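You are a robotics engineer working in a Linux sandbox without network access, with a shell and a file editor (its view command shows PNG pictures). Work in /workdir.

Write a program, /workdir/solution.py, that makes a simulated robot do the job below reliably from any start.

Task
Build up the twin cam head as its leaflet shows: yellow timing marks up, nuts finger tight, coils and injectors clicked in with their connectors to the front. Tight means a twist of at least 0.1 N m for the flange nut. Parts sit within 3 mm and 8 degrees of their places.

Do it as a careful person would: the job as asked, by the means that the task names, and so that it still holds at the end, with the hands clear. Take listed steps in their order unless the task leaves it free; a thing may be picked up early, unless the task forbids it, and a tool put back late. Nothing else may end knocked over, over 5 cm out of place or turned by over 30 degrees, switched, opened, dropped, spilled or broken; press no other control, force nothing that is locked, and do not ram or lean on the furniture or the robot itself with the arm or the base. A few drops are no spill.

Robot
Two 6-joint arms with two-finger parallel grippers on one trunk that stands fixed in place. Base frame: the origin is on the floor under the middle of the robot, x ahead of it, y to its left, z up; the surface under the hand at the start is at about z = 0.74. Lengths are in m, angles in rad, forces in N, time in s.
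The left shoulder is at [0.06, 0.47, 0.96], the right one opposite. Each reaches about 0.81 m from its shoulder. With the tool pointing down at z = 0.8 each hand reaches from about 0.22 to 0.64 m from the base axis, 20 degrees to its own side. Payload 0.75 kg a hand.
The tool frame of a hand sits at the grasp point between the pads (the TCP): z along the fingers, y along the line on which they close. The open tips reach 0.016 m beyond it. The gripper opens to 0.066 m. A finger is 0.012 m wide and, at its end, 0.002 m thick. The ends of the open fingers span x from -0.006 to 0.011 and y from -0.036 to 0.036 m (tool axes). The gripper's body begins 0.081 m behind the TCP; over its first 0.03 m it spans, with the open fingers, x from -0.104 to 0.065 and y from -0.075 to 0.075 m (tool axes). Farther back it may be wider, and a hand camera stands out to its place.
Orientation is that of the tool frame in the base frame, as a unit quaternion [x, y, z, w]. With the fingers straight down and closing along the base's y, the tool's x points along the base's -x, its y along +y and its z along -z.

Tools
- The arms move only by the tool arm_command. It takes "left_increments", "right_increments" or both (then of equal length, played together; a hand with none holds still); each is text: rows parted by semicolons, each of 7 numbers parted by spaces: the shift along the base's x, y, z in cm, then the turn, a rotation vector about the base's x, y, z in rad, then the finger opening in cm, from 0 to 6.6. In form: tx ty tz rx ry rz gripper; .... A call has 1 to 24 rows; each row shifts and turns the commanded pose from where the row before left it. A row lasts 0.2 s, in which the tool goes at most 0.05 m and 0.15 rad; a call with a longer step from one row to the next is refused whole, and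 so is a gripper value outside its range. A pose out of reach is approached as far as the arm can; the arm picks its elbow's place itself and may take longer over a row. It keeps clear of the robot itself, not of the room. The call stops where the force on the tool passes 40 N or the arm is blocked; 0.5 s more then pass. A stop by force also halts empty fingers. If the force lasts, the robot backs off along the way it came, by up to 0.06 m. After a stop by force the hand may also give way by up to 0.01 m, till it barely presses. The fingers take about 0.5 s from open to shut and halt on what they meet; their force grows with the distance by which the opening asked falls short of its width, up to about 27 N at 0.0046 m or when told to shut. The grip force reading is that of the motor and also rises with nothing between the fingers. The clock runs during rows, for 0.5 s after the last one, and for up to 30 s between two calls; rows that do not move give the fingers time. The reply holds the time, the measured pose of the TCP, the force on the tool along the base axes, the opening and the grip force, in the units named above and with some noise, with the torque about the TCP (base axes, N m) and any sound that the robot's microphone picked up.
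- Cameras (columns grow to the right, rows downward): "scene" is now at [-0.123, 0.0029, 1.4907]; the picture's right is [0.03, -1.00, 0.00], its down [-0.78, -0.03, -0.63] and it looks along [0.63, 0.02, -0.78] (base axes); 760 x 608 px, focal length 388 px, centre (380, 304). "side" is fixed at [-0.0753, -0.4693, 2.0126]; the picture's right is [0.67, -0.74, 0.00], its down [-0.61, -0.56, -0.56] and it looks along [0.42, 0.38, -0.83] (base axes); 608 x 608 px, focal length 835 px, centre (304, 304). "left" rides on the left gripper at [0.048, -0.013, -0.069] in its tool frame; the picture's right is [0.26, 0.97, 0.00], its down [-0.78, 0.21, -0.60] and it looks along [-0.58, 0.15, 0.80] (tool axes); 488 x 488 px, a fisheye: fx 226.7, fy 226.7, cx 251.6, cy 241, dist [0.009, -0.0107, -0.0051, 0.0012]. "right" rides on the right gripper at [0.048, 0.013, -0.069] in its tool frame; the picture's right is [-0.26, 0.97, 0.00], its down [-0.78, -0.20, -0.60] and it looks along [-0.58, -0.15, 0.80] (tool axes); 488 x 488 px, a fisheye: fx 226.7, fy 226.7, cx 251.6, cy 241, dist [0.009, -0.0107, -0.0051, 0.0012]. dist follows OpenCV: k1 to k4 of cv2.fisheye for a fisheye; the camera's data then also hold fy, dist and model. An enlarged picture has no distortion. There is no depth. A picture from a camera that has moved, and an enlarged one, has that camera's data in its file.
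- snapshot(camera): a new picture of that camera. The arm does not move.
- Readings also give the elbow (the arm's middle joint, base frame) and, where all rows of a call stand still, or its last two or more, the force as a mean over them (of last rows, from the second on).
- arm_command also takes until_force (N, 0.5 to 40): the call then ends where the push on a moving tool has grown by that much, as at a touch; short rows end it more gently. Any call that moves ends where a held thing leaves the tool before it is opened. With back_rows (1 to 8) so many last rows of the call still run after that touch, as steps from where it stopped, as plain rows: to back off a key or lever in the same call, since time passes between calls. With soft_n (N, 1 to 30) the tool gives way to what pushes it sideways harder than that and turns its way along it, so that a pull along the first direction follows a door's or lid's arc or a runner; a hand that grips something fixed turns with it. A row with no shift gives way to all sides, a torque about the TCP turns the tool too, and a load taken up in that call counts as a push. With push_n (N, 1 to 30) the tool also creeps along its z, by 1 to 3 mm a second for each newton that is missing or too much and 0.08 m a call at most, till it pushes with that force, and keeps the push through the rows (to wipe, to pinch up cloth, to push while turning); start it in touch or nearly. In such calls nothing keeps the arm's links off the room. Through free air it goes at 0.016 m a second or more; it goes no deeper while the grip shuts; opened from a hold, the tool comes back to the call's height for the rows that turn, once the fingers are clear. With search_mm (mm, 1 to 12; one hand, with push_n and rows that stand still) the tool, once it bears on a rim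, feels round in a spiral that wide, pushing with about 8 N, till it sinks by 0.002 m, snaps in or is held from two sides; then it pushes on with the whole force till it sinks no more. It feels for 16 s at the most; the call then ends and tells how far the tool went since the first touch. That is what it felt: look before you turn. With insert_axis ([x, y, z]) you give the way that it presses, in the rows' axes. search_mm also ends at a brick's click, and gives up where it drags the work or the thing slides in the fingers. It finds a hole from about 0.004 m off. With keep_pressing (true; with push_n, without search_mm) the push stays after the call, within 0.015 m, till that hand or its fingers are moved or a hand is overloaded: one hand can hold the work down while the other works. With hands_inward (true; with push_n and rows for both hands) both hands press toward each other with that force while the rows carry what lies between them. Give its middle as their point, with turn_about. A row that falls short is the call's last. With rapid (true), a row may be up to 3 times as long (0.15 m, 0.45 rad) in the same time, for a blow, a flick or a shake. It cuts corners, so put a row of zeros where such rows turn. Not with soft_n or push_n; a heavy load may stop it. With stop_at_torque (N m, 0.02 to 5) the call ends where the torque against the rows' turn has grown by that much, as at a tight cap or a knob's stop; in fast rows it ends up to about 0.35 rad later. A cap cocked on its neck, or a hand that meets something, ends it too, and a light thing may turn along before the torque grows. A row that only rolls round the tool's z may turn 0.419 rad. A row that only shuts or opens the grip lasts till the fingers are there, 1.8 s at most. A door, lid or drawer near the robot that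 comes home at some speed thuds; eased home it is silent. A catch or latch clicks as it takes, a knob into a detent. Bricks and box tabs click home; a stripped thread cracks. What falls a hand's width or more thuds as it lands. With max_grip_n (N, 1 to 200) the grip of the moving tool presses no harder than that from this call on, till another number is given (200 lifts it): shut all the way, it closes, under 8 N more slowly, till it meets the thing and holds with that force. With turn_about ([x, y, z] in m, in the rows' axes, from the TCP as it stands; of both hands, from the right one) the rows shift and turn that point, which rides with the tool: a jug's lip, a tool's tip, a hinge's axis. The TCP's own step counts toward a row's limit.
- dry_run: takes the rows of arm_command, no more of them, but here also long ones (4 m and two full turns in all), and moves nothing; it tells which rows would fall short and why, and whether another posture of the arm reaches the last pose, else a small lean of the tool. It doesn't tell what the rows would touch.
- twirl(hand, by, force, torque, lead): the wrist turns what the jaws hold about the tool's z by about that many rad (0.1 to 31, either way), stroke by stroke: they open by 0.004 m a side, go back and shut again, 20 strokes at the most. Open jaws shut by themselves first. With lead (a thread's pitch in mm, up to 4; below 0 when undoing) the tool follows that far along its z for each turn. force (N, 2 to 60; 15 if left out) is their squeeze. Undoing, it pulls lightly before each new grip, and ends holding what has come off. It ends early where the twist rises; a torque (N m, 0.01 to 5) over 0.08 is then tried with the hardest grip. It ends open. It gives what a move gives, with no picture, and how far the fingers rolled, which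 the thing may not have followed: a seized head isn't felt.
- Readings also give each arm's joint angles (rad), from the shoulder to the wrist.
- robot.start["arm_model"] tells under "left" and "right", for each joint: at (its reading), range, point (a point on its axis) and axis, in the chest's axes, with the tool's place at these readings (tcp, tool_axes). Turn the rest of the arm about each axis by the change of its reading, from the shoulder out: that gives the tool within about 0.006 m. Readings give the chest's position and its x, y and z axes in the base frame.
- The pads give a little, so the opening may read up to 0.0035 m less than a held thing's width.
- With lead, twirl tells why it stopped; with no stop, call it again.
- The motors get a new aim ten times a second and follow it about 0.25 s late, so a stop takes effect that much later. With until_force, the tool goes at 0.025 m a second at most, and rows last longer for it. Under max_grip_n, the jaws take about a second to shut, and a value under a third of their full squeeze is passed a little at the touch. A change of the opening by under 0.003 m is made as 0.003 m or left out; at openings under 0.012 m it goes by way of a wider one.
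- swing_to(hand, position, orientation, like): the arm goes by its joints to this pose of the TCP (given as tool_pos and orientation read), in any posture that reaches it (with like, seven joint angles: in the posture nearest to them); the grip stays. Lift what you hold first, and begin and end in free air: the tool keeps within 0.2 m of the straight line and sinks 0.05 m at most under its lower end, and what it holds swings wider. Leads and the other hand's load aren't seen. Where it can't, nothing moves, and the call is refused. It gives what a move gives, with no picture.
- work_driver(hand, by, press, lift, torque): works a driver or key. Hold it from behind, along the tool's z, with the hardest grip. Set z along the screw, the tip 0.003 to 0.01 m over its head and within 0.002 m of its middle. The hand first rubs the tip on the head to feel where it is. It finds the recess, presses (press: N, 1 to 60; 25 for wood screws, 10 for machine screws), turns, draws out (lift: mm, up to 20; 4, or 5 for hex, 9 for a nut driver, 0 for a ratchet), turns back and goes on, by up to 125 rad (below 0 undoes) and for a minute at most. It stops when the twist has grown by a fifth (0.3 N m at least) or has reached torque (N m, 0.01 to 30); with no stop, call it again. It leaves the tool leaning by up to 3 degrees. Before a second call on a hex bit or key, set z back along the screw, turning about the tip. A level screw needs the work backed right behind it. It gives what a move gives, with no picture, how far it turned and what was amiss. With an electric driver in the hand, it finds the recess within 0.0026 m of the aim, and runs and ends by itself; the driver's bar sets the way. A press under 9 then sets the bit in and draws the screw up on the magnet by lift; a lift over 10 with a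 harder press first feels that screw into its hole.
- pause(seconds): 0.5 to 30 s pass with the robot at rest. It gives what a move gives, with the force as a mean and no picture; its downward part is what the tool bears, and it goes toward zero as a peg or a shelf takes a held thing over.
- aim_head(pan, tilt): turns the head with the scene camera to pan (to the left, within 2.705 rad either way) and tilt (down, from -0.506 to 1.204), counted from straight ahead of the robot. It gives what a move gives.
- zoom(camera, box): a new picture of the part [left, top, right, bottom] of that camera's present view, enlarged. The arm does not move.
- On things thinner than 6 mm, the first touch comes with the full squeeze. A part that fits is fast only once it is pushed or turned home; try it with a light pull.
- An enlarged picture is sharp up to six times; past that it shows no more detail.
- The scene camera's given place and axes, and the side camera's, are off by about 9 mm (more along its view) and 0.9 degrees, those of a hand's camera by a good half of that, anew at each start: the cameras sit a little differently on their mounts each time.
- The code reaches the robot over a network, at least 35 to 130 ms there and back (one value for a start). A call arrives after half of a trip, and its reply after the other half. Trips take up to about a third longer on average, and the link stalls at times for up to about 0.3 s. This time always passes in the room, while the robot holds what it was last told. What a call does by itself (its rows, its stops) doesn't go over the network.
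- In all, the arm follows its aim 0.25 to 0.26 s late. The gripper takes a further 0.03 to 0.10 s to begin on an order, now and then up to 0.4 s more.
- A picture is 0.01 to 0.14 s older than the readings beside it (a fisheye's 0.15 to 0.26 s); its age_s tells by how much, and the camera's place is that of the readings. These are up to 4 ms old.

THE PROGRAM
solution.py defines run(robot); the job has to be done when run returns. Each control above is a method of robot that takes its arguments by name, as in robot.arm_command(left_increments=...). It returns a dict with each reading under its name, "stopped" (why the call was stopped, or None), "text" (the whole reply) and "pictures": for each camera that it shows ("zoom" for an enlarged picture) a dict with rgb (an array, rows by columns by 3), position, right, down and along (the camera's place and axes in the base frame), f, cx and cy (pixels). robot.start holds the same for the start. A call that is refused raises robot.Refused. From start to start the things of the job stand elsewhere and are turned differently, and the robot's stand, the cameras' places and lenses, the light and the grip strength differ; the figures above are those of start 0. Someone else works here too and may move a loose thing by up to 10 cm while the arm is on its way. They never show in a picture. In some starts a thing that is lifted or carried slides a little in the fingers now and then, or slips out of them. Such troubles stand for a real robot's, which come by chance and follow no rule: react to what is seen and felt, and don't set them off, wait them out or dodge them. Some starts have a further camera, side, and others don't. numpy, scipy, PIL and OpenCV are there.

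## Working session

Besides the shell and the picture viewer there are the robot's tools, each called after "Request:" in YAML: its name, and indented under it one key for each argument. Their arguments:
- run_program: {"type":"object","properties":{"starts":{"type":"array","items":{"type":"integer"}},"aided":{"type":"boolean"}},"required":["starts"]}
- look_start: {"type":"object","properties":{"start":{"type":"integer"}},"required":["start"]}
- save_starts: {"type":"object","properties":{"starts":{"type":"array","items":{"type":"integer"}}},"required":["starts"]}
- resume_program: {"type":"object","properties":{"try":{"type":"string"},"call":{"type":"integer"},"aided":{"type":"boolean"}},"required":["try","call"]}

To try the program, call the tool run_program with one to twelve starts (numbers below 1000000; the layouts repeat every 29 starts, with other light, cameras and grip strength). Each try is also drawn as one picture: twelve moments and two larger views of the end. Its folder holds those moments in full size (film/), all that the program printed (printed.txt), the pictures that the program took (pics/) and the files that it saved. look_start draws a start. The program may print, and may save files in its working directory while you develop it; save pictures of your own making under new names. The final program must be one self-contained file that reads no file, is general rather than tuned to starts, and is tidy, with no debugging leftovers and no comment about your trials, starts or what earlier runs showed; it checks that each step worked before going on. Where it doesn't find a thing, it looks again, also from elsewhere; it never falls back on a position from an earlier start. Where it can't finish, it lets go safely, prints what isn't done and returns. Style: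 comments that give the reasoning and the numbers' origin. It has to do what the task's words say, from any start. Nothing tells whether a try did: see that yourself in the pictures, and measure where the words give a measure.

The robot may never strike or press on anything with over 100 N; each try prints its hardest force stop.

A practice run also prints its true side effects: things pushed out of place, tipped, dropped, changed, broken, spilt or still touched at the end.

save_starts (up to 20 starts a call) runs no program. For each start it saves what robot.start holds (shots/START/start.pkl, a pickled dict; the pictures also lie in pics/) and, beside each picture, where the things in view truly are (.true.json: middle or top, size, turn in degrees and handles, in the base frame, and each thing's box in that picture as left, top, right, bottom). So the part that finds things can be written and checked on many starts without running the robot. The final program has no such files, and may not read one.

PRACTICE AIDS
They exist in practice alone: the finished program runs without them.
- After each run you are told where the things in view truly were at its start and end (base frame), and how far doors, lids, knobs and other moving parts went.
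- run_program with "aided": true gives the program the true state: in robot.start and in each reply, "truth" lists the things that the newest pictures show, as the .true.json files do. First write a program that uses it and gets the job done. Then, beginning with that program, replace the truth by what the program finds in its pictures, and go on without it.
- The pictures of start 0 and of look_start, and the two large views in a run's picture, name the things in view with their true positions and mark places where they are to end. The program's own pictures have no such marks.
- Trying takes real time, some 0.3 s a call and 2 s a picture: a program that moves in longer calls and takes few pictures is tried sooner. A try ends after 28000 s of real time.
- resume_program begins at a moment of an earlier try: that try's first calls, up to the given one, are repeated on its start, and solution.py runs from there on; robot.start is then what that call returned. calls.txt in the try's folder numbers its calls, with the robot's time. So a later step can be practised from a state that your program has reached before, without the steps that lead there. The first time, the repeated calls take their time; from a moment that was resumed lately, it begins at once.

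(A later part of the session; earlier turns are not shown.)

```bash
cd /workdir && sed -n 270,450p runs/065_start34/log.txt | cut -c1-220
```

```text
  grip 20.4 [-0.88  0.16  0.51  0.12  0.36  0.15] 25.1
  lifted [-0.32  0.17 25.33  0.23  4.98  0.25] [-6.  -2.5 -6.5] t 630.0 call 372
 put down camshaft 0 [340.    -1.64 759.93] lean 4 tool [ 0.65  0.06 -0.76]
   guess 0 0.72
  [v032]  look camshaft marks 0.73 part 0.73 0.73 [ 0.15 -0.04  0.43 -1.56 -0.45 -1.28] hand [-0.06 -0.07 -0.03  0.   -0.01  0.01]
   lower [-0.69 -2.74  2.47  1.74 -0.74 -0.96] -3.2
   lower [-1.1  -2.87  0.36  1.34 -0.56 -0.71] -2.3
   lower [-0.43 -0.94  0.43  1.91 -0.89 -0.51] -1.1
   seam [829.9 258.4] [ 69.9 258.4] 880.2 880.2 [760 608]
   changed camshaft [339.57  -0.94 767.28] 0.81
  [v033]  spot camshaft 0.81 [-1.09  0.45  0.06 -0.39 -3.28 -1.59]
 grasp camshaft left merit 0.86 tool [ 0.59  0.   -0.81] [ 4.11  2.   -5.66]
 grasp camshaft left merit 0.90 tool [ 0.59  0.   -0.81] [ 4.11  2.   -5.66]
   guess 0 0.77
  [v034]  look camshaft marks 0.68 part 0.77 0.77 [ 0.44  1.16 -0.07  0.2  -0.11 -0.31] hand [-0.03  0.04  0.08 -0.03  0.02 -0.01]
  at [ 0.05  0.35  0.9  -0.13  0.15  0.37]
  grip 20.7 [-0.1   0.35  0.6  -0.06  0.17  0.26] 24.9
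  lifted [ 0.59  0.78 25.76  0.51 -0.01  0.21] [  2.9 -10.5 -12.7] t 685.8 call 401
   LOST camshaft [344.52  -4.92 863.3    3.39  15.37  -1.37] stopped in row 7 (left hand): the held thing left the tool; the commanded pose is now the measured one None t 688.9
TROUBLE the camshaft slipped out of the fingers ('v035', array([342.,   0., 767.]), [(array([281.,   2., 761.]), 129, -80.0), (array([550., 131., 850.]), 1, -90.0)])
===== fit_camshaft [ 45.   0. 110.] attempt 1 t 688.9 call 403
   seam [829.9 258.4] [ 69.9 258.4] 880.2 880.2 [760 608]
== checkpoint case407 call 407
   [site415]   trials 0.08 0.64 0.09 0.07 0.11 0.10 0.06 0.12
  [v036]   site [253.    10.13 754.  ] 59 -> 0.80 [263.02  -2.81 753.66] lean 157
  FOUND camshaft 0.80 True [263.02  -2.81 753.66] z [-0.39 -0.02 -0.92] ('v037', array([267.,  -4., 754.]), [(array([270.,   0., 761.]), 159, -78.0), (array([550., 131., 850.]), 1, -90.0)])
 grasp camshaft left merit 0.90 tool [ 0.64  0.   -0.77] [ 4.5   2.   -5.36]
 grasp camshaft left merit -9.00 tool [ 0.64  0.   -0.77] [ 4.5   2.   -5.36]
 grasp camshaft right merit -9.00 tool [ 0.72  0.   -0.69] [ 5.04  2.   -4.86]
 righting camshaft left 98 60 41 merit 0.86 tool [ 0.26 -0.14 -0.96] closing [0.96 0.19 0.23] at [-3.97  0.19  5.47] lean 157
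   guess 0 0.78
  [v038]  look camshaft marks 0.73 part 0.78 0.78 [-0.7  -0.16 -0.61 -0.18 -2.4   0.12] hand [-0.25 -0.16  0.1   0.03  0.02  0.04]
   SHORT
   SHORT
  at [-5.3  -0.85 18.53  0.11  0.98  0.96]
TROUBLE the fingers do not get to the camshaft ('v039', array([268.,  -4., 754.]), [(array([270.,   0., 761.]), 159, -78.0), (array([550., 131., 850.]), 1, -90.0)])
===== fit_camshaft [ 45.   0. 110.] attempt 2 t 730.6 call 425
   seam [829.9 258.4] [ 69.9 258.4] 880.2 880.2 [760 608]
   changed camshaft [264.19  -2.71 753.84] 0.86
== checkpoint case429 call 429
   [site437]   trials 0.07 0.14 0.62 0.11 0.12 0.11 0.08 0.08
  [v040]   site [253.    10.13 754.  ] 59 -> 0.79 [263.98  -2.71 752.98] lean 164
  FOUND camshaft 0.79 True [263.98  -2.71 752.98] z [-0.27  0.01 -0.96] ('v041', array([268.,  -4., 753.]), [(array([270.,   0., 761.]), 159, -78.0), (array([550., 131., 850.]), 1, -90.0)])
 grasp camshaft left merit 0.90 tool [ 0.64  0.   -0.77] [ 4.5   2.   -5.36]
 grasp camshaft left merit -9.00 tool [ 0.64  0.   -0.77] [ 4.5   2.   -5.36]
 grasp camshaft right merit -9.00 tool [ 0.72  0.   -0.69] [ 5.04  2.   -4.86]
 righting camshaft left 116 64 42 merit 0.65 tool [ 0.28 -0.14 -0.95] closing [0.95 0.18 0.25] at [-3.38  0.19  5.86] lean 164
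   SHORT
   guess 0 0.78
  [v042]  look camshaft marks 0.69 part 0.77 0.77 [-0.79  0.07 -0.37 -0.11  3.91  0.  ] hand [-0.23 -0.16  0.01  0.04 -0.01  0.04]
   SHORT
   SHORT
   SHORT
   SHORT
  at [ 1.58 -1.14 10.06 -0.3  -0.31  0.08]
TROUBLE the fingers do not get to the camshaft ('v043', array([268.,  -3., 753.]), [(array([270.,   0., 761.]), 159, -78.0), (array([550., 131., 850.]), 1, -90.0)])
===== fit_camshaft [ 45.   0. 110.] attempt 3 t 776.3 call 450
   seam [829.9 258.4] [ 69.9 258.4] 880.2 880.2 [760 608]
   changed camshaft [264.34  -2.56 753.29] 0.84
== checkpoint case454 call 454
   [site462]   trials 0.65 0.08 0.19 0.21 0.38 0.24 0.11 0.11
  [v044]   site [253.5   10.59 754.  ] 60 -> 0.73 [261.99  -3.12 754.21] lean 147
  FOUND camshaft 0.73 True [261.99  -3.12 754.21] z [-0.54 -0.06 -0.84] ('v045', array([266.,  -4., 754.]), [(array([270.,   0., 761.]), 159, -78.0), (array([550., 131., 850.]), 1, -90.0)])
 grasp camshaft left merit 0.90 tool [ 0.64  0.   -0.77] [ 4.5   2.   -5.36]
 grasp camshaft left merit -9.00 tool [ 0.64  0.   -0.77] [ 4.5   2.   -5.36]
 grasp camshaft right merit -9.00 tool [ 0.72  0.   -0.69] [ 5.04  2.   -4.86]
 righting camshaft left 104 64 42 merit 0.98 tool [ 0.14  0.1  -0.99] closing [0.97 0.19 0.16] at [-4.68  2.    5.2 ] lean 147
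   guess 0 0.74
  [v046]  look camshaft marks None part 0.75 0.75 [-0.79  0.27  0.08 -0.08 -9.49  0.01] hand [0. 0. 0. 0. 0. 0.]
 grasp camshaft left merit -9.00 tool [ 0.64  0.   -0.77] [ 4.5   2.   -5.36]
 grasp camshaft right merit -9.00 tool [ 0.72  0.   -0.69] [ 5.04  2.   -4.86]
 righting camshaft left 104 60 42 merit 0.98 tool [ 0.24 -0.15 -0.96] closing [0.96 0.19 0.22] at [-3.97  0.19  5.47] lean 156
   guess 0 0.76
  [v047]  look camshaft marks None part 0.76 0.76 [ 0.2  -0.22 -0.38  0.11 -2.68  0.02] hand [0. 0. 0. 0. 0. 0.]
   SHORT
  at [-6.17 -0.94 17.82 -0.17  0.8   0.24]
TROUBLE the fingers do not get to the camshaft ('v048', array([268.,  -4., 753.]), [(array([270.,   0., 761.]), 159, -78.0), (array([550., 131., 850.]), 1, -90.0)])
===== fit_camshaft [ 45.   0. 110.] attempt 4 t 823.1 call 475
   seam [829.9 258.4] [ 69.9 258.4] 880.2 880.2 [760 608]
   changed camshaft [263.88  -2.62 753.45] 0.85
== checkpoint case479 call 479
   [site487]   trials 0.07 0.64 0.14 0.12 0.45 0.22 0.12 0.13
  [v049]   site [253.5   10.13 754.  ] 59 -> 0.79 [263.34  -2.92 753.6 ] lean 159
  FOUND camshaft 0.79 True [263.34  -2.92 753.6 ] z [-0.36 -0.01 -0.93] ('v050', array([267.,  -4., 754.]), [(array([270.,   0., 761.]), 159, -78.0), (array([550., 131., 850.]), 1, -90.0)])
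 grasp camshaft left merit 0.90 tool [ 0.64  0.   -0.77] [ 4.5   2.   -5.36]
 grasp camshaft left merit -9.00 tool [ 0.64  0.   -0.77] [ 4.5   2.   -5.36]
 grasp camshaft right merit -9.00 tool [ 0.72  0.   -0.69] [ 5.04  2.   -4.86]
 righting camshaft left 115 64 40 merit 0.87 tool [ 0.25  0.12 -0.96] closing [0.95 0.18 0.27] at [-4.11  2.    5.66] lean 159
   guess 0 0.80
  [v051]  look camshaft marks 0.7 part 0.80 0.80 [-0.6   0.04 -0.27 -0.07  0.39  0.02] hand [-0.18 -0.15  0.16  0.02  0.03  0.03]
   SHORT
  at [-5.11 -0.86 16.81 -0.35 -0.15  0.12]
TROUBLE the fingers do not get to the camshaft ('v052', array([268.,  -4., 754.]), [(array([270.,   0., 761.]), 159, -78.0), (array([550., 131., 850.]), 1, -90.0)])
===== fit_camshaft [ 45.   0. 110.] attempt 5 t 867.0 call 497
   seam [829.9 258.4] [ 69.9 258.4] 880.2 880.2 [760 608]
   changed camshaft [263.94  -2.74 753.66] 0.86
== checkpoint case501 call 501
   [site509]   trials 0.19 0.65 0.10 0.20 0.21 0.12 0.09 0.23
  [v053]   site [253.    10.13 754.  ] 59 -> 0.79 [262.77  -2.95 753.17] lean 156
  FOUND camshaft 0.79 True [262.77  -2.95 753.17] z [-0.4  -0.02 -0.91] ('v054', array([266.,  -4., 753.]), [(array([270.,   0., 761.]), 159, -78.0), (array([550., 131., 850.]), 1, -90.0)])
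 grasp camshaft left merit 0.90 tool [ 0.64  0.   -0.77] [ 4.5   2.   -5.36]
 grasp camshaft left merit -9.00 tool [ 0.64  0.   -0.77] [ 4.5   2.   -5.36]
 grasp camshaft right merit -9.00 tool [ 0.72  0.   -0.69] [ 5.04  2.   -4.86]
 righting camshaft left 113 60 42 merit 0.98 tool [ 0.1   0.09 -0.99] closing [0.97 0.2  0.11] at [-3.5   2.    6.06] lean 156
   guess 0 0.78
  [v055]  look camshaft marks None part 0.78 0.78 [-0.62  0.18 -0.63  0.09 -1.98  0.15] hand [0. 0. 0. 0. 0. 0.]
  at [ 0.09  0.82  0.2   0.56 -0.   -0.23]
  grip 20.7 [-0.    0.81  0.2   0.56  0.   -0.23] 24.6
  lifted [ 2.24 -1.52 27.97 -0.18 -0.75  0.29] [  0.2  -2.6 -11.6] t 914.0 call 521
 put down camshaft 109 [397.44 340.33 760.93] lean 100 tool [-0.74 -0.21 -0.64]
   guess 0 0.78
  [v056]  look camshaft marks 0.74 part 0.79 0.79 [-0.01  0.15  0.19 -0.31  0.39 -0.1 ] hand [ 0.07 -0.03 -0.2  -0.04 -0.03 -0.  ]
   lower [ 1.13 -0.3   3.94  0.07 -1.06 -0.04] -6.3
   lower [-0.71  0.17 -0.85  0.15 -0.64 -0.1 ] -2.5
   lower [-0.49  0.23 -1.03  0.13 -0.66 -0.09] 0.4
   seam [829.9 258.4] [ 69.9 258.4] 880.2 880.2 [760 608]
   changed camshaft [389.51 340.23 759.83] 0.68
== checkpoint case536 call 536
   [site543]   trials 0.71 0.20 0.37 0.24 0.54 0.48 0.11 0.09
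  [v057]   site [380.48 348.79 754.  ] 81 -> 0.82 [382.07 337.83 756.5 ] lean 120
  FOUND camshaft 0.82 True [382.07 337.83 756.5 ] z [-0.82 -0.28 -0.49] ('v058', array([383., 338., 756.]), [(array([389., 343., 760.]), 124, -68.0), (array([550., 131., 850.]), 1, -90.0)])
 grasp camshaft left merit -1.23 tool [ 0.64  0.   -0.77] [ 4.5   2.   -5.36]
 grasp camshaft right merit -1.24 tool [ 0.72  0.   -0.69] [ 5.04  2.   -4.86]
 righting camshaft left 46 60 46 merit 0.91 tool [ 0.6   0.28 -0.75] closing [0.71 0.23 0.66] at [-6.85  2.   -1.46] lean 120
TROUBLE the left arm does not reach [344. 407. 855.] ('v059', array([383., 338., 756.]), [(array([389., 343., 760.]), 124, -68.0), (array([550., 131., 850.]), 1, -90.0)])
===== fit_camshaft [ 45.   0. 110.] attempt 6 t 955.2 call 546
   seam [829.9 258.4] [ 69.9 258.4] 880.2 880.2 [760 608]
   changed camshaft [382.07 337.83 756.5 ] 0.73
== checkpoint case549 call 549
   [site556]   trials 0.71 0.57 0.25 0.37 0.22 0.11 0.45 0.12
  [v060]   site [380.48 348.79 754.  ] 81 -> 0.82 [382.4  338.13 756.05] lean 126
  FOUND camshaft 0.82 True [382.4  338.13 756.05] z [-0.77 -0.26 -0.58] ('v061', array([383., 338., 756.]), [(array([389., 343., 760.]), 124, -68.0), (array([550., 131., 850.]), 1, -90.0)])
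 grasp camshaft left merit 0.90 tool [ 0.64  0.   -0.77] [ 4.5   2.   -5.36]
 grasp camshaft left merit -1.23 tool [ 0.64  0.   -0.77] [ 4.5   2.   -5.36]
 grasp camshaft right merit -1.24 tool [ 0.72  0.   -0.69] [ 5.04  2.   -4.86]
 righting camshaft left 64 60 46 merit 0.91 tool [ 0.53  0.26 -0.81] closing [0.77 0.26 0.58] at [-7.  2. -0.] lean 126
TROUBLE the left arm does not reach [350. 395. 840.] ('v062', array([383., 338., 756.]), [(array([389., 343., 760.]), 124, -68.0), (array([550., 131., 850.]), 1, -90.0)])
===== fit_camshaft [ 45.   0. 110.] attempt 7 t 984.4 call 559
   seam [829.9 258.4] [ 69.9 258.4] 880.2 880.2 [760 608]
   changed camshaft [382.4  338.13 756.05] 0.73
== checkpoint case562 call 562
   [site569]   trials 0.71 0.25 0.27 0.55 0.21 0.11 0.10 0.44
  [v063]   site [380.48 348.79 754.  ] 81 -> 0.81 [382.57 338.03 755.95] lean 126
  FOUND camshaft 0.81 True [382.57 338.03 755.95] z [-0.77 -0.26 -0.59] ('v064', array([383., 338., 756.]), [(array([389., 343., 760.]), 124, -68.0), (array([550., 131., 850.]), 1, -90.0)])
 grasp camshaft left merit 0.90 tool [ 0.64  0.   -0.77] [ 4.5   2.   -5.36]
 grasp camshaft left merit -1.23 tool [ 0.64  0.   -0.77] [ 4.5   2.   -5.36]
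 grasp camshaft right merit -1.24 tool [ 0.72  0.   -0.69] [ 5.04  2.   -4.86]
 righting camshaft left 58 60 44 merit 0.91 tool [ 0.53  0.26 -0.81] closing [0.77 0.26 0.59] at [-7.  2. -0.] lean 126
TROUBLE the left arm does not reach [350. 395. 839.] ('v065', array([383., 338., 756.]), [(array([389., 343., 760.]), 124, -68.0), (array([550., 131., 850.]), 1, -90.0)])
===== fit_camshaft [ 45.   0. 110.] attempt 8 t 1013.6 call 572
   seam [829.9 258.4] [ 69.9 258.4] 880.2 880.2 [760 608]
   changed camshaft [382.57 338.03 755.95] 0.73
== checkpoint case575 call 575
   [site582]   trials 0.70 0.25 0.21 0.60 0.31 0.09 0.31 0.11
  [v066]   site [380.48 349.3  754.  ] 80 -> 0.81 [382.08 337.8  756.46] lean 120
  FOUND camshaft 0.81 True [382.08 337.8  756.46] z [-0.82 -0.28 -0.51] ('v067', array([383., 338., 756.]), [(array([389., 343., 760.]), 124, -68.0), (array([550., 131., 850.]), 1, -90.0)])
 grasp camshaft left merit 0.90 tool [ 0.64  0.   -0.77] [ 4.5   2.   -5.36]
 grasp camshaft left merit -1.23 tool [ 0.64  0.   -0.77] [ 4.5   2.   -5.36]
 grasp camshaft right merit -1.24 tool [ 0.72  0.   -0.69] [ 5.04  2.   -4.86]
 righting camshaft left 79 60 43 merit 0.59 tool [-0.2   0.27 -0.94] closing [-0.93 -0.36  0.1 ] at [-5.47  3.81  3.97] lean 120
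   guess 0 0.77
  [v068]  look camshaft marks None part 0.78 0.78 [-0.35 -0.55 -0.64 -0.15 -1.86 -0.12] hand [0. 0. 0. 0. 0. 0.]
  at [-0.38  0.17  1.3   0.28  0.8  -0.42]
  grip 20.7 [-0.4   0.53  0.85  0.53  0.94 -0.36] 25.2
  lifted [-2.04  3.05 28.08  1.53  1.87 -0.25] [ -1.4   0.  -11.1] t 1078.3 call 595
 put down camshaft 87 [397.11 337.94 760.93] lean 80 tool [-0.7   0.32 -0.64]
   guess 0 0.66
   guess 1 0.68
   guess 2 0.66
   guess 3 0.67
   guess 4 0.57
   guess 5 0.66
  [v069]  look camshaft marks None part 0.66 0.66 [-0.1   0.1  -0.03  0.05 -0.26  0.18] hand [0. 0. 0. 0. 0. 0.]
   lower [ 0.97  0.33  4.25 -0.04 -0.26  0.07] -4.3
   lower [0.46 0.8  1.77 0.2  0.25 0.05] -2.0
   lower [0.8  0.81 0.38 0.18 0.11 0.04] -0.6
   lower [0.87 0.82 0.3  0.18 0.1  0.04] 2.2
   seam [829.9 258.4] [ 69.9 258.4] 880.2 880.2 [760 608]
   changed camshaft [390.87 340.82 762.33] 0.60
== checkpoint case610 call 610
   [site617]   trials 0.17 0.65 0.14 0.12 0.10 0.13 0.35 0.15
```

```bash
cd /workdir && cat src/i_cell.py
```

```text
# ---------------------------------------------------------------- handling

def backed(hand, by):
    """The hand drawn back from a grasp: upwards as far as the fingers' faces let it."""
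    return shift(*by * unit(Z - hand[2, 1] * hand[:3, 1])) @ hand


class Cell:
    """The two arms, the scene camera and all that is known to stand on the bench."""

    def __init__(self, robot):
        self.robot = robot
        self.left, self.right = Arm(robot, "left"), Arm(robot, "right")
        self.scene = None
        self.things = []        # everything that a hand must keep clear of
        self.marks = []         # those of them whose places are sure enough to steer by

    def others(self, *parts):
        return [b for b in self.things if b not in parts and b.parent is None]

    def parts(self):
        return [b for b in self.things if isinstance(b, Part)]

    def mark(self, part, sure):
        self.marks = [b for b in self.marks if b is not part] + [part] * sure

    def park(self, *arms):
        """To the side, where the arm hides nothing of the kit and is out of the other's way."""
        for arm in arms:
            side = 1 if arm is self.left else -1
            goal = pose((270, 30 + side * 590, 980), aim(0))
            if np.linalg.norm(difference(goal, arm.hand.T)[:3]) > 40:
                travel(arm, goal, self.others())

    # -- choosing poses

    def merit(self, arm, hand, opening, obstacles, rise=30):
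        """1 for a pose that is easy to reach and has 4 mm of room, less for a worse one."""
        askew = abs(wrap(arm.kinematics.bearing(hand[:3, 3]) - azimuth_of(hand)))
        if askew > 140 * DEG:
            return -9.0
        least = min(ease(arm, shift(z=z) @ hand) for z in {0, rise})
        if least > 0:
            room = clearance(apply(hand, hand_points(arm, opening)), obstacles, 4) / 4
            least = least * room if room > 0 else room
        return least - 0.1 * askew * abs(least)

    def merit_at(self, arm, part, T, grasp, opening=None, rise=30):
        near = [b for b in self.others(part) if np.linalg.norm(b.T[:3, 3] - T[:3, 3]) < 330]
        return self.merit(arm, T @ grasp, opening or part.opening - 3, near + [Body("", T, part.shape)], rise)

    def best_turn(self, arm, part, T, grasp):
        """The best of the ways to have the part at T in this grasp, and its merit."""
        merits = [self.merit_at(arm, part, T @ S, grasp) for S in part.turns]
        return T @ part.turns[np.argmax(merits)], max(merits)

    def best_grasp(self, arm, part, places, grasps):
        """The grasp that serves best at all these places of the part; earlier ones are preferred."""
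        best, choice = -np.inf, None
        for k, grasp in enumerate(grasps):
            worst = np.inf
            for T in places:
                if worst > best:
                    worst = min(worst, self.best_turn(arm, part, T, grasp)[1] - 0.15 * k / len(grasps))
            if worst > best:
                best, choice = worst, grasp
        if grasps: log(' grasp', part.name, arm.side, 'merit %.2f' % best, 'tool', choice[:3, 2], choice[:3, 3])
        return choice, best

    def free_spot(self, arm, part):
        """A spot on the bench with room for the part: from the right hand about equally near both shoulders,
        from the left hand near its own, where it tilts the farthest either way."""
        middle = np.array((340, 0) if arm is self.right else (390, 340))
        spots = sorted(itertools.product(range(-60, 81, 20), range(-80, 81, 20)), key=np.linalg.norm)
        points, others = skin(Body("", part.on_bench(turn(part.stage_yaw * Z)), part.shape)), self.others(part)
        return max(middle + spots, key=lambda spot: clearance(points + (*spot, 0), others, 45, bench=False))

    def resting(self, arm, part, grasp, spot, limit=np.inf):
        """How to put down a part in this grasp: as nearly upright as the hand can, or else on its side with its top
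        away from the arm, whence it is the easiest to right.  Returns the degrees still amiss, and the pose."""
        keel, options = part.keel(grasp), []
        for lean, sign, off in itertools.product(part.leans, (1, -1), range(-180, 180, 20)):
            if part.waists and lean > 45:
                yaw, amiss = arm.kinematics.bearing(np.r_[spot, 0]) + np.pi * (sign < 0), lean + 0.3 * abs(off)
            else:
                yaw, amiss = part.stage_yaw + yaw_of(keel), lean + 0.45 * abs(wrap(off, 360 / len(part.turns)))
            if (lean or sign > 0) and amiss < limit:
                options.append((amiss, turn((yaw + off * DEG) * Z) @ turn(part.pitch * X) @ turn(sign * lean * DEG * Y) @ inv(keel)))
        best = (limit, None)
        for amiss, T in sorted(options, key=lambda option: option[0]):
            if amiss < best[0] and (T @ grasp)[2, 2] < -0.5:
                T = part.on_bench(T, spot)
                merit = self.merit_at(arm, part, T, grasp, part.narrow * (lean_of(T) > 0.3))
                if merit > 0.08:
                    best = min(best, (amiss + 50 * max(0, 0.6 - merit), T), key=lambda option: option[0])
        return best

    def approach(self, arm, part, grasp, opening):
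        """The least merit on the way into this grasp, at that opening."""
        least = 1.0
        for back in (0, 12, 28, 50):
            if least > 0:
                least = min(least, self.merit_at(arm, part, part.T, inv(part.T) @ backed(part.T @ grasp, back), opening - 1.5, 0))
        return least

    def righting_move(self, part):
        """The arm, the grasp and the opening that get a part the farthest towards where the left hand can take it.
        In a tight place that counts less than a safe grasp, and after a miss chance has a say."""
        grasps = [g for g in part.righting_grasps() if (part.T @ g)[2, 2] < -0.55 and abs((part.T @ g)[2, 1]) < 0.72]
        best, options = (np.inf, None, None), []
        for arm, grasp in itertools.product((self.left, self.right), grasps):
            merit = self.approach(arm, part, grasp, part.narrow)
            if merit > 0.05:
                risk = 150 * max(0, 0.55 - merit) + 30 * (part.T @ grasp)[2, 1] ** 2 + 20 * part.misses * arm.random.random()
                options.append((risk - 2 * np.clip(apply(inv(grasp), part.middle) @ -Z, 0, 3), arm, grasp))
        spots = {arm: self.free_spot(arm, part) for arm in (self.left, self.right)}
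        for risk, arm, grasp in sorted(options, key=lambda option: option[0]):
            if risk < best[0]:
                amiss, T = self.resting(arm, part, grasp, spots[arm], best[0] - risk)
                if T is not None and np.linalg.norm(difference(T, part.T) / np.repeat((30, 0.3), 3)) > 1:
                    best = (risk + amiss, arm, grasp)
        _, arm, grasp = best
        if arm is None:
            raise Trouble(f"no hand can get at the {part.name}")
        log(' righting', part.name, arm.side, '%.0f' % best[0], len(grasps), len(options), 'merit %.2f' % self.approach(arm, part, grasp, part.narrow), 'tool', (part.T @ grasp)[:3, 2], 'closing', (part.T @ grasp)[:3, 1], 'at', grasp[:3, 3], 'lean %.0f' % (lean_of(part.T) / DEG))
        return arm, grasp, max((part.opening, part.narrow), key=lambda opening: self.approach(arm, part, grasp, opening))

    # -- looking

    def look(self, arm, part, doubts):
        """Find the hand and the part anew in the hand's pictures.  Returns how well the part shows."""
        marks = [b for b in self.marks if b is not part]
        wide = arm.snapshot()
        sighted = sight(arm, marks, wide)
        span = 2 * wide.f * (part.reach + 22) / np.linalg.norm(part.centre - arm.camera.world[:3, 3])
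        views = [wide] + ([arm.zoom(wide, wide.project(part.centre), span)] if span < 300 else [])
        obstacles, believed, hand = arm.fingers + self.others(), part.T, arm.hand.T
        doubts = as_covariance(doubts)
        if not sighted and part is not arm.held:        # then the part takes up the hand's error too
            doubts = doubts + level_doubts(part.T, 2, 0)
        tie, doubts = likeliest(views[-1], part, doubts, obstacles)
        free = {part: doubts} | ({arm.hand: arm.calibration.doubt(arm.q) * 4} if sighted else {})
        fit = Fit(views, marks * bool(sighted) + [part], free, obstacles, (2, 1.5, 1, 1), {part: tie})
        show(fit, part.name)
        quality = fit.quality([part], views[-1])
        log('  look', part.name, 'marks', sighted and round(fit.quality(marks), 2), 'part %.2f %.2f' % (quality, fit.quality([part])), six(to_six(inv(believed) @ part.T)), 'hand', six(difference(arm.hand.T, hand)))
        if quality < 0.35:
            part.T = believed
        if sighted:
            arm.seen(fit.covariance[arm.hand])
        return quality

    def spot(self, part):
        """Check with the scene camera that the part is about where it was, and make its place exact."""
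        view, believed, others = self.scene.view(part.centre, part.reach + 60), part.T, self.others(part)
        doubts = level_doubts(part.T, 3, max(part.lying[5], 0.02) * (part.lying[5] > 0.001), 0.3)
        doubts += as_covariance((0, 0, 0, *part.lying[3:5], 0))
        cast_about([view], [part], part, doubts, others, blurs=(6, 3, 2), tries=1500)
        fit = Fit([view], [part], {part: doubts}, others, (4, 2.5, 1.5, 1, 1), {part: believed})
        show(fit, 'spot_' + part.name)
        log('  spot', part.name, '%.2f' % fit.quality(), six(difference(part.T, believed)))
        if fit.quality() < part.plain:
            part.T = believed
        return fit.quality() >= part.plain

    def find(self, wanted):
        """Make sure of a part's place, and of those of the other waiting parts wherever the picture has changed."""
        self.park(self.left, self.right)
        overview, waiting = self.scene.overview(), [part for part in self.parts() if not part.placed]
        changes = {before: Change(before, overview) for before in {part.before for part in waiting}}
        for part in waiting:
            share = np.mean(changes[part.before].at(skin(part)) > 12)
            if share > 0.1: log('   changed', part.name, part.centre, '%.2f' % share)
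            if share > 0.4 or (part is wanted and part not in self.marks):
                part.fallen = part.fallen or part.misses > 0 or not self.spot(part)
            if not part.fallen and np.linalg.norm(part.centre - part.origin) < 4:
                part.before = overview
        dump_case(self, wanted, overview)     # DEV
        for part in sorted(waiting, key=lambda part: -part.reach):
            if part.fallen:
                self.search(part, changes[part.before])
        if wanted.fallen:
            raise Trouble(f"the {wanted.name} is nowhere to be seen")

    def sites(self, part, change, others):
        """Points near which the part may be, and how near.  They lie on the lines of sight along which something has
        changed, wherever these pass just over a surface, and lastly below where the part was last seen."""
        def surfaces(line):
            line = line[(gaps(line, others) < 16) & (gaps(line, others) > 0)]
            while len(line):
                yield line[0]
                line = line[line[:, 2] > line[0, 2] + part.rise + 12]

        last, eye, heights = part.centre, self.scene.camera.T[:3, 3], BENCH + np.arange(14, 160, 4)
        found = [(130, last, 20)]
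        for pixel, half in change.patches():
            line = draw_to(change.view.on_level(pixel, BENCH), eye, heights)
            emptied = np.linalg.norm(draw_to(line[0], eye, part.origin[2]) - part.origin) < half
            for k, point in enumerate(surfaces(line[~hidden(line, eye, others)])):
                if self.allowed(point) and half < 250:
                    unlikely = np.linalg.norm((point - last)[:2]) + 100 * (emptied + k + (half < 0.5 * part.reach))
                    found.append((unlikely, point, abs(half - 0.7 * part.reach) + 15))
        found = [site[1:] for site in sorted(found, key=lambda site: site[0])[:6]]
        below = np.array([(*last[:2], z) for z in heights])
        return found + [(point, 120) for point in surfaces(below) if point[2] > BENCH + 40][:1] + [(below[0], 140)]

    def views_of(self, middle, reach, others):
        """The scene camera's view of all within that reach of a point, and two from a hand, from other sides."""
        def worth(hand):
            eye = apply(hand, arm.camera.T[:3, 3])
            apart = min(np.linalg.norm(unit(eye - middle) - unit(view.camera.T[:3, 3] - middle)) for view in views)
            return min(apart, 0.8) - np.mean(hidden(ring, eye, others))

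        def keep(view):
            view.camera = Body("camera", view.camera.world)
            views.append(view)

        self.park(self.left, self.right)
        views, arm, far = [], self.left if middle[1] > 0 else self.right, np.clip(2.2 * reach, 200, 320)
        keep(self.scene.view(middle, reach + 30))
        ring = np.vstack([polygon(middle, radius, 8) for radius in (0.2 * reach, 0.5 * reach)])
        # The point is to show a little beyond the fingertips, where the open fingers hide the least.
        back = shift(*far * np.array((0.2, 0, -1)) - arm.camera.T[:3, 3])
        hands = [pose(middle, aim(arm.kinematics.bearing(middle) + turned * DEG, tilt * DEG)) @ back
                 for turned in range(-100, 101, 20) for tilt in (-25, -10, 5, 15, 25, 35, 45)]
        hands = [T for T in hands if self.merit(arm, T, 66, others, 0) > 0.25 and clearance(apply(T, hand_points(arm, 66)), others) > 15]
        for _ in range(2 * bool(hands)):
            arm.opening = 66
            travel(arm, max(hands, key=worth), others)
            wide = arm.snapshot()
            if fit := sight(arm, self.marks, wide):
                arm.seen(fit.covariance[arm.hand])
            span = 2 * wide.f * (reach + 10) / far
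            keep(arm.zoom(wide, wide.project(middle), span) if span < 235 else wide)        # a wider zoom shows less than the fisheye
        return views

    def search(self, part, change):
        """Look for a part that has fallen or is not where it was."""
        self.mark(part, False)
        others = self.others(*[b for b in self.parts() if b.fallen])
        best = last = Trial(0, 0, part.T)
        for middle, loose in self.sites(part, change, others):
            views, part.T = self.views_of(middle, loose + part.reach, others), last.T
            dump_site(self, part, views, middle, loose)     # DEV
            if len(views) > 1:
                trial = recognise(views, part, middle, loose, others)
                part.T = trial.T; show(Fit(views, [part], {}, others, (1,)), 'find_' + part.name)     # DEV
                log('   site', middle, '%.0f' % loose, '-> %.2f' % trial.quality, part.centre, 'lean %.0f' % (lean_of(part.T) / DEG))
                best = max(best, trial, key=lambda trial: trial.quality)
            if best.quality > part.plain + 0.05:
                break
        part.fallen = best.quality < part.plain - 0.1
        part.T = last.T if part.fallen else best.T
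        part.settle(others)
        log('  not found' if part.fallen else '  FOUND', part.name, '%.2f' % best.quality, part.askew, part.centre, 'z', part.T[:3, 2], truth_of(self, part))

    # -- picking and placing

    def pick(self, arm, part, grasp, opening):
        """Take the part in this grasp and lift it clear, unless a close look shows that it lies otherwise."""
        self.mark(part, False)
        arm.opening, planned = opening, part.T @ grasp
        travel(arm, backed(planned, 28), self.others())
        if self.look(arm, part, part.doubts()) < 0.4 and not part.misses:       # after a miss, three views have just shown it
            raise Trouble(f"the {part.name} is not where it was")
        goal = part.T @ grasp
        if np.linalg.norm(difference(goal, planned) / np.repeat((8, 8 * DEG), 3)) > 1:
            return
        arm.go(backed(goal, 14), pace=8)
        arm.sink(np.zeros(3), goal[:3, 3], 1.3, back=unit(backed(goal, 1)[:3, 3] - goal[:3, 3]), tries=7)
        log('  at', six(difference(arm.hand.T, goal)))
        if np.linalg.norm(difference(arm.hand.T, goal)[:3]) > max(3.5, part.widths[0] / 5 * (not part.ready)):
            self.let_go(arm, opening)
            raise Trouble(f"the fingers do not get to the {part.name}")
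        arm.grip(0)
        log('  grip %.1f' % arm.width, six(difference(arm.hand.T, goal)), arm.reply[arm.side + '_grip_force'])
        if not min(part.widths) - 3.5 < arm.width < max(part.widths) + 1.5:     # the pads give up to 3.5 mm
            self.let_go(arm, opening)
            raise Trouble(f"the fingers missed the {part.name}")
        part.home, part.misses = part.T, 0
        part.attach(arm.hand)
        part.T[1, 3] -= apply(part.T, grasp[:3, 3])[1]      # the fingers centre what they hold
        arm.held = part
        if part.weight:
            arm.bear(part.weight)
        arm.go(shift(z=25) @ arm.hand.T, pace=8, free=False)
        log('  lifted', six(difference(arm.hand.T, goal)), arm.force, 't', arm.reply['t'], 'call', self.robot.n)

    def let_go(self, arm, opening, lengthwise=False):
        """Open the fingers and draw them back: upwards, or along their length where something overhangs them."""
        part, arm.held = arm.held, None
        if part:
            if part.weight:
                arm.bear(0)
            part.attach(None)
        arm.grip(opening)
        arm.go(within_reach(arm, arm.hand.T @ shift(z=-55) if lengthwise else backed(arm.hand.T, 28)), pace=10)

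    def set_down(self, arm, T):
        """Lower the held part to that pose on the bench, till it bears."""
        part = arm.held
        travel(arm, shift(z=14) @ T @ inv(part.T), self.others())
        self.look(arm, part, part.gripped)
        arm.go(shift(z=10) @ T @ inv(part.T), pace=8)
        for _ in range(8):
            before = part.world[2, 3]
            height = before - T[2, 3]
            arm.slide(part.T[:3, 3], (0, 0, -np.clip(height - 3, 3, 6)), upright=1, free=False)
            log('   lower', six(difference(part.world, T)), arm.force[2])
            if before - part.world[2, 3] < 0.8:
                break
        if part.world[2, 3] - T[2, 3] > 9:      # the lowest thing, a nut, is 13 mm high
            self.things.append(Body("something", pose((*part.centre[:2], BENCH)), lump_shape()))
            raise Trouble(f"something is in the way of the {part.name}")

    def put_down(self, arm):
        """Put what the hand holds on the bench, as nearly upright as it can."""
        part = arm.held
        if part.weight > 3:     # the shoulder can lift that much only nearer to itself
            arm.go(shift(x=min(0, 480 - part.centre[0]), z=10) @ arm.hand.T, pace=10)
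        amiss, T = self.resting(arm, part, inv(part.T), self.free_spot(arm, part))
        if T is None:
            raise Trouble(f"there is no way to put the {part.name} down")
        log(' put down', part.name, '%.0f' % amiss, T[:3, 3], 'lean %.0f' % (lean_of(T) / DEG), 'tool', (T @ inv(part.T))[:3, 2])
        self.set_down(arm, T)
        T = pose((*part.world[:2, 3], T[2, 3]), T[:3, :3])
        self.let_go(arm, part.narrow if lean_of(T) > 0.3 else part.opening, lengthwise=bool(part.length))
        part.T, part.askew, part.fallen = T, False, lean_of(T) > 8 * DEG or bool(part.length)      # a tall one may topple

    def take(self, part, places, grasps):
        """Get the part into the left hand, in a grasp that will also do at those places.  Where it can't, the
        right hand fetches the part, or a hand puts it down in a better way."""
        enough = min(self.best_grasp(self.left, part, places, grasps)[1], 0.45) - 0.25     # some seats are tight in any grasp
        for moves in range(8):
            if part is self.left.held:
                return
            grasp, merit = self.best_grasp(self.left, part, [part.T, *places], grasps)
            if merit > enough and self.best_grasp(self.left, part, [part.T], grasps)[1] > (0.1 if moves or not part.fetch else 0.6):
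                part.T = self.best_turn(self.left, part, part.T, grasp)[0]
                self.park(self.right)
                part.ready = True
                self.pick(self.left, part, grasp, part.opening)
                continue
            spot = part.on_bench(turn(part.stage_yaw * Z) @ turn(part.pitch * X), self.free_spot(self.right, part))
            arm, (grasp, merit) = self.right, self.best_grasp(self.right, part, [part.T, spot], part.fetch)
            if merit > 0:
                part.T, opening = self.best_turn(arm, part, part.T, grasp)[0], part.opening
            else:
                arm, grasp, opening = self.righting_move(part)
            self.park(self.right if arm is self.left else self.left)
            part.ready = False
            self.pick(arm, part, grasp, opening)
            if arm.held:
                self.put_down(arm)
                self.find(part)
        raise Trouble(f"no hand can get at the {part.name}")

    def enter(self, arm, points, rims, depth, within):
        """Lower these points of the held part through these rims, that deep.  A part that stops
        short is lifted out again: pushing on would only skid it or wedge it."""
        local = apply(arm.held.T, points)
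        arm.sink(local, rims, within, above=1.8)
        misses = np.reshape(rims - apply(arm.hand.T, local), (-1, 3))
        log('   poised', -misses.ravel())
        if misses[:, 2].max() < -6 or np.linalg.norm(misses[:, :2].mean(0)) > 2:
            return False
        stuck = 0
        for _ in range(9):
            before = misses[:, 2].mean()
            if before > depth:
                return True
            if stuck > 2 or (stuck and before < 0.5):
                break
            if stuck:       # caught in the mouth, on an edge
                arm.press(local.reshape(-1, 3).mean(0), 2 + stuck, 1.5 * stuck)
            else:
                misses[:, :2] *= 0.6
                misses[:, 2] = -min(max(4, 3.5 - before), max(depth + 2 - before, 3))
                arm.slide(local, misses, free=False)
            misses = np.reshape(rims - apply(arm.hand.T, local), (-1, 3))
            log('   press' if stuck else '   down', -misses.ravel(), arm.force[2])
            stuck = stuck + 1 if misses[:, 2].mean() < before + 0.7 else 0
        return misses[:, 2].mean() > depth

    def put_in(self, arm, mouth, points, depth, doubts, within=0.7):
        """Bring the held part to the pose where these points of it meet their rims, and on by that depth."""
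        part, outwards = arm.held, unit((mouth[:3, 3] - arm.kinematics.shoulder) * (1, 1, 0))
        travel(arm, shift(z=14) @ mouth @ inv(part.T), self.others())
        # A touch at the rim skids outwards, which leads in only from the near side.  That is also the
        # direction in which the camera is the least sure, so further tries spread along it.
        for beyond in (-0.25, 0.2, -0.7, 0.6):
            self.look(arm, part, doubts)
            for height in (10, 8, 6):       # the shifts that follow leave the turn as it is
                arm.go(shift(z=height) @ mouth @ inv(part.T), pace=8)
                log('  go miss', six(difference(part.world, shift(z=height) @ mouth)))
                if np.linalg.norm(difference(part.world, mouth)[3:]) < 0.6 * DEG:
                    break
            done = self.enter(arm, points, apply(mouth, points) + beyond * outwards, depth, within)
            log('  ENTER', done, six(difference(part.world, mouth)), 'call', self.robot.n)
            if done:
                return
            arm.go(shift(z=14) @ mouth @ inv(part.T), pace=5, free=False)
        raise Trouble(f"the {part.name} does not go in")

    def push_down(self, arm, part, forces):
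        """Press on the part's top with the shut fingertips."""
        bearing = arm.kinematics.bearing(part.top) / DEG
        goal = max((hold(part.top, tilt, bearing + turned) for turned in (0, -20, 20) for tilt in (32, 40, 24)),
                   key=lambda T: min(self.merit(arm, shift(z=4) @ T, 0, self.others()), 0.8))
        arm.opening = 0
        travel(arm, shift(z=10) @ goal, self.others())
        arm.sink(np.zeros(3), goal[:3, 3], 1.0, above=2)
        for _ in range(3):
            before = arm.hand.T[2, 3]
            arm.slide(np.zeros(3), (0, 0, -2.5), free=False)
            if before - arm.hand.T[2, 3] < 1:
                break
        arm.snap_in(4 * X, forces)
        arm.go(within_reach(arm, backed(arm.hand.T, 30)), pace=8, free=False)
        arm.grip(36)

    def inspect(self, arm, part, T, doubts):
        """How far off that pose the part shows: from where the hand is, and then from other sides."""
        for turned in (None, 0, 30, -30, 10):
            part.T = T
            if turned is not None:
                azimuth = arm.kinematics.bearing(part.centre) + turned * DEG
                sights = [pose(part.top, aim(azimuth, tilt * DEG)) @ shift(z=-back) for back in (30, 50) for tilt in (35, 45, 25, 55)]
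                arm.opening = 36
                travel(arm, max(sights, key=lambda T: min(self.merit(arm, T, 44, self.others(), 0), 0.6)), self.others())
            if np.linalg.norm(arm.hand.T[:3, 3] - part.top) < 80 and self.look(arm, part, doubts) > 0.4:
                yield difference(part.T, T)

    def check_seated(self, arm, part, seat, doubts, proud=2.2):
        """Look that the part lies in its seat; from then on it serves as a mark.  One that has caught
        on the way down is given a push, and failing that it has to be picked up again."""
        pushed = False
        for miss in self.inspect(arm, part, seat, doubts):
            log('  SEATED?', part.name, six(miss))
            if np.linalg.norm(miss[:2]) < 2 and -3 < miss[2] < proud and np.linalg.norm(miss[3:]) < 6 * DEG:
                part.T = seat
                return self.mark(part, True)
            if not pushed and np.linalg.norm(miss[:2]) < 2.5:
                self.push_down(arm, part, (4, 7))
                pushed = True
        part.placed = False
        raise Trouble(f"the {part.name} is not in its seat")
```

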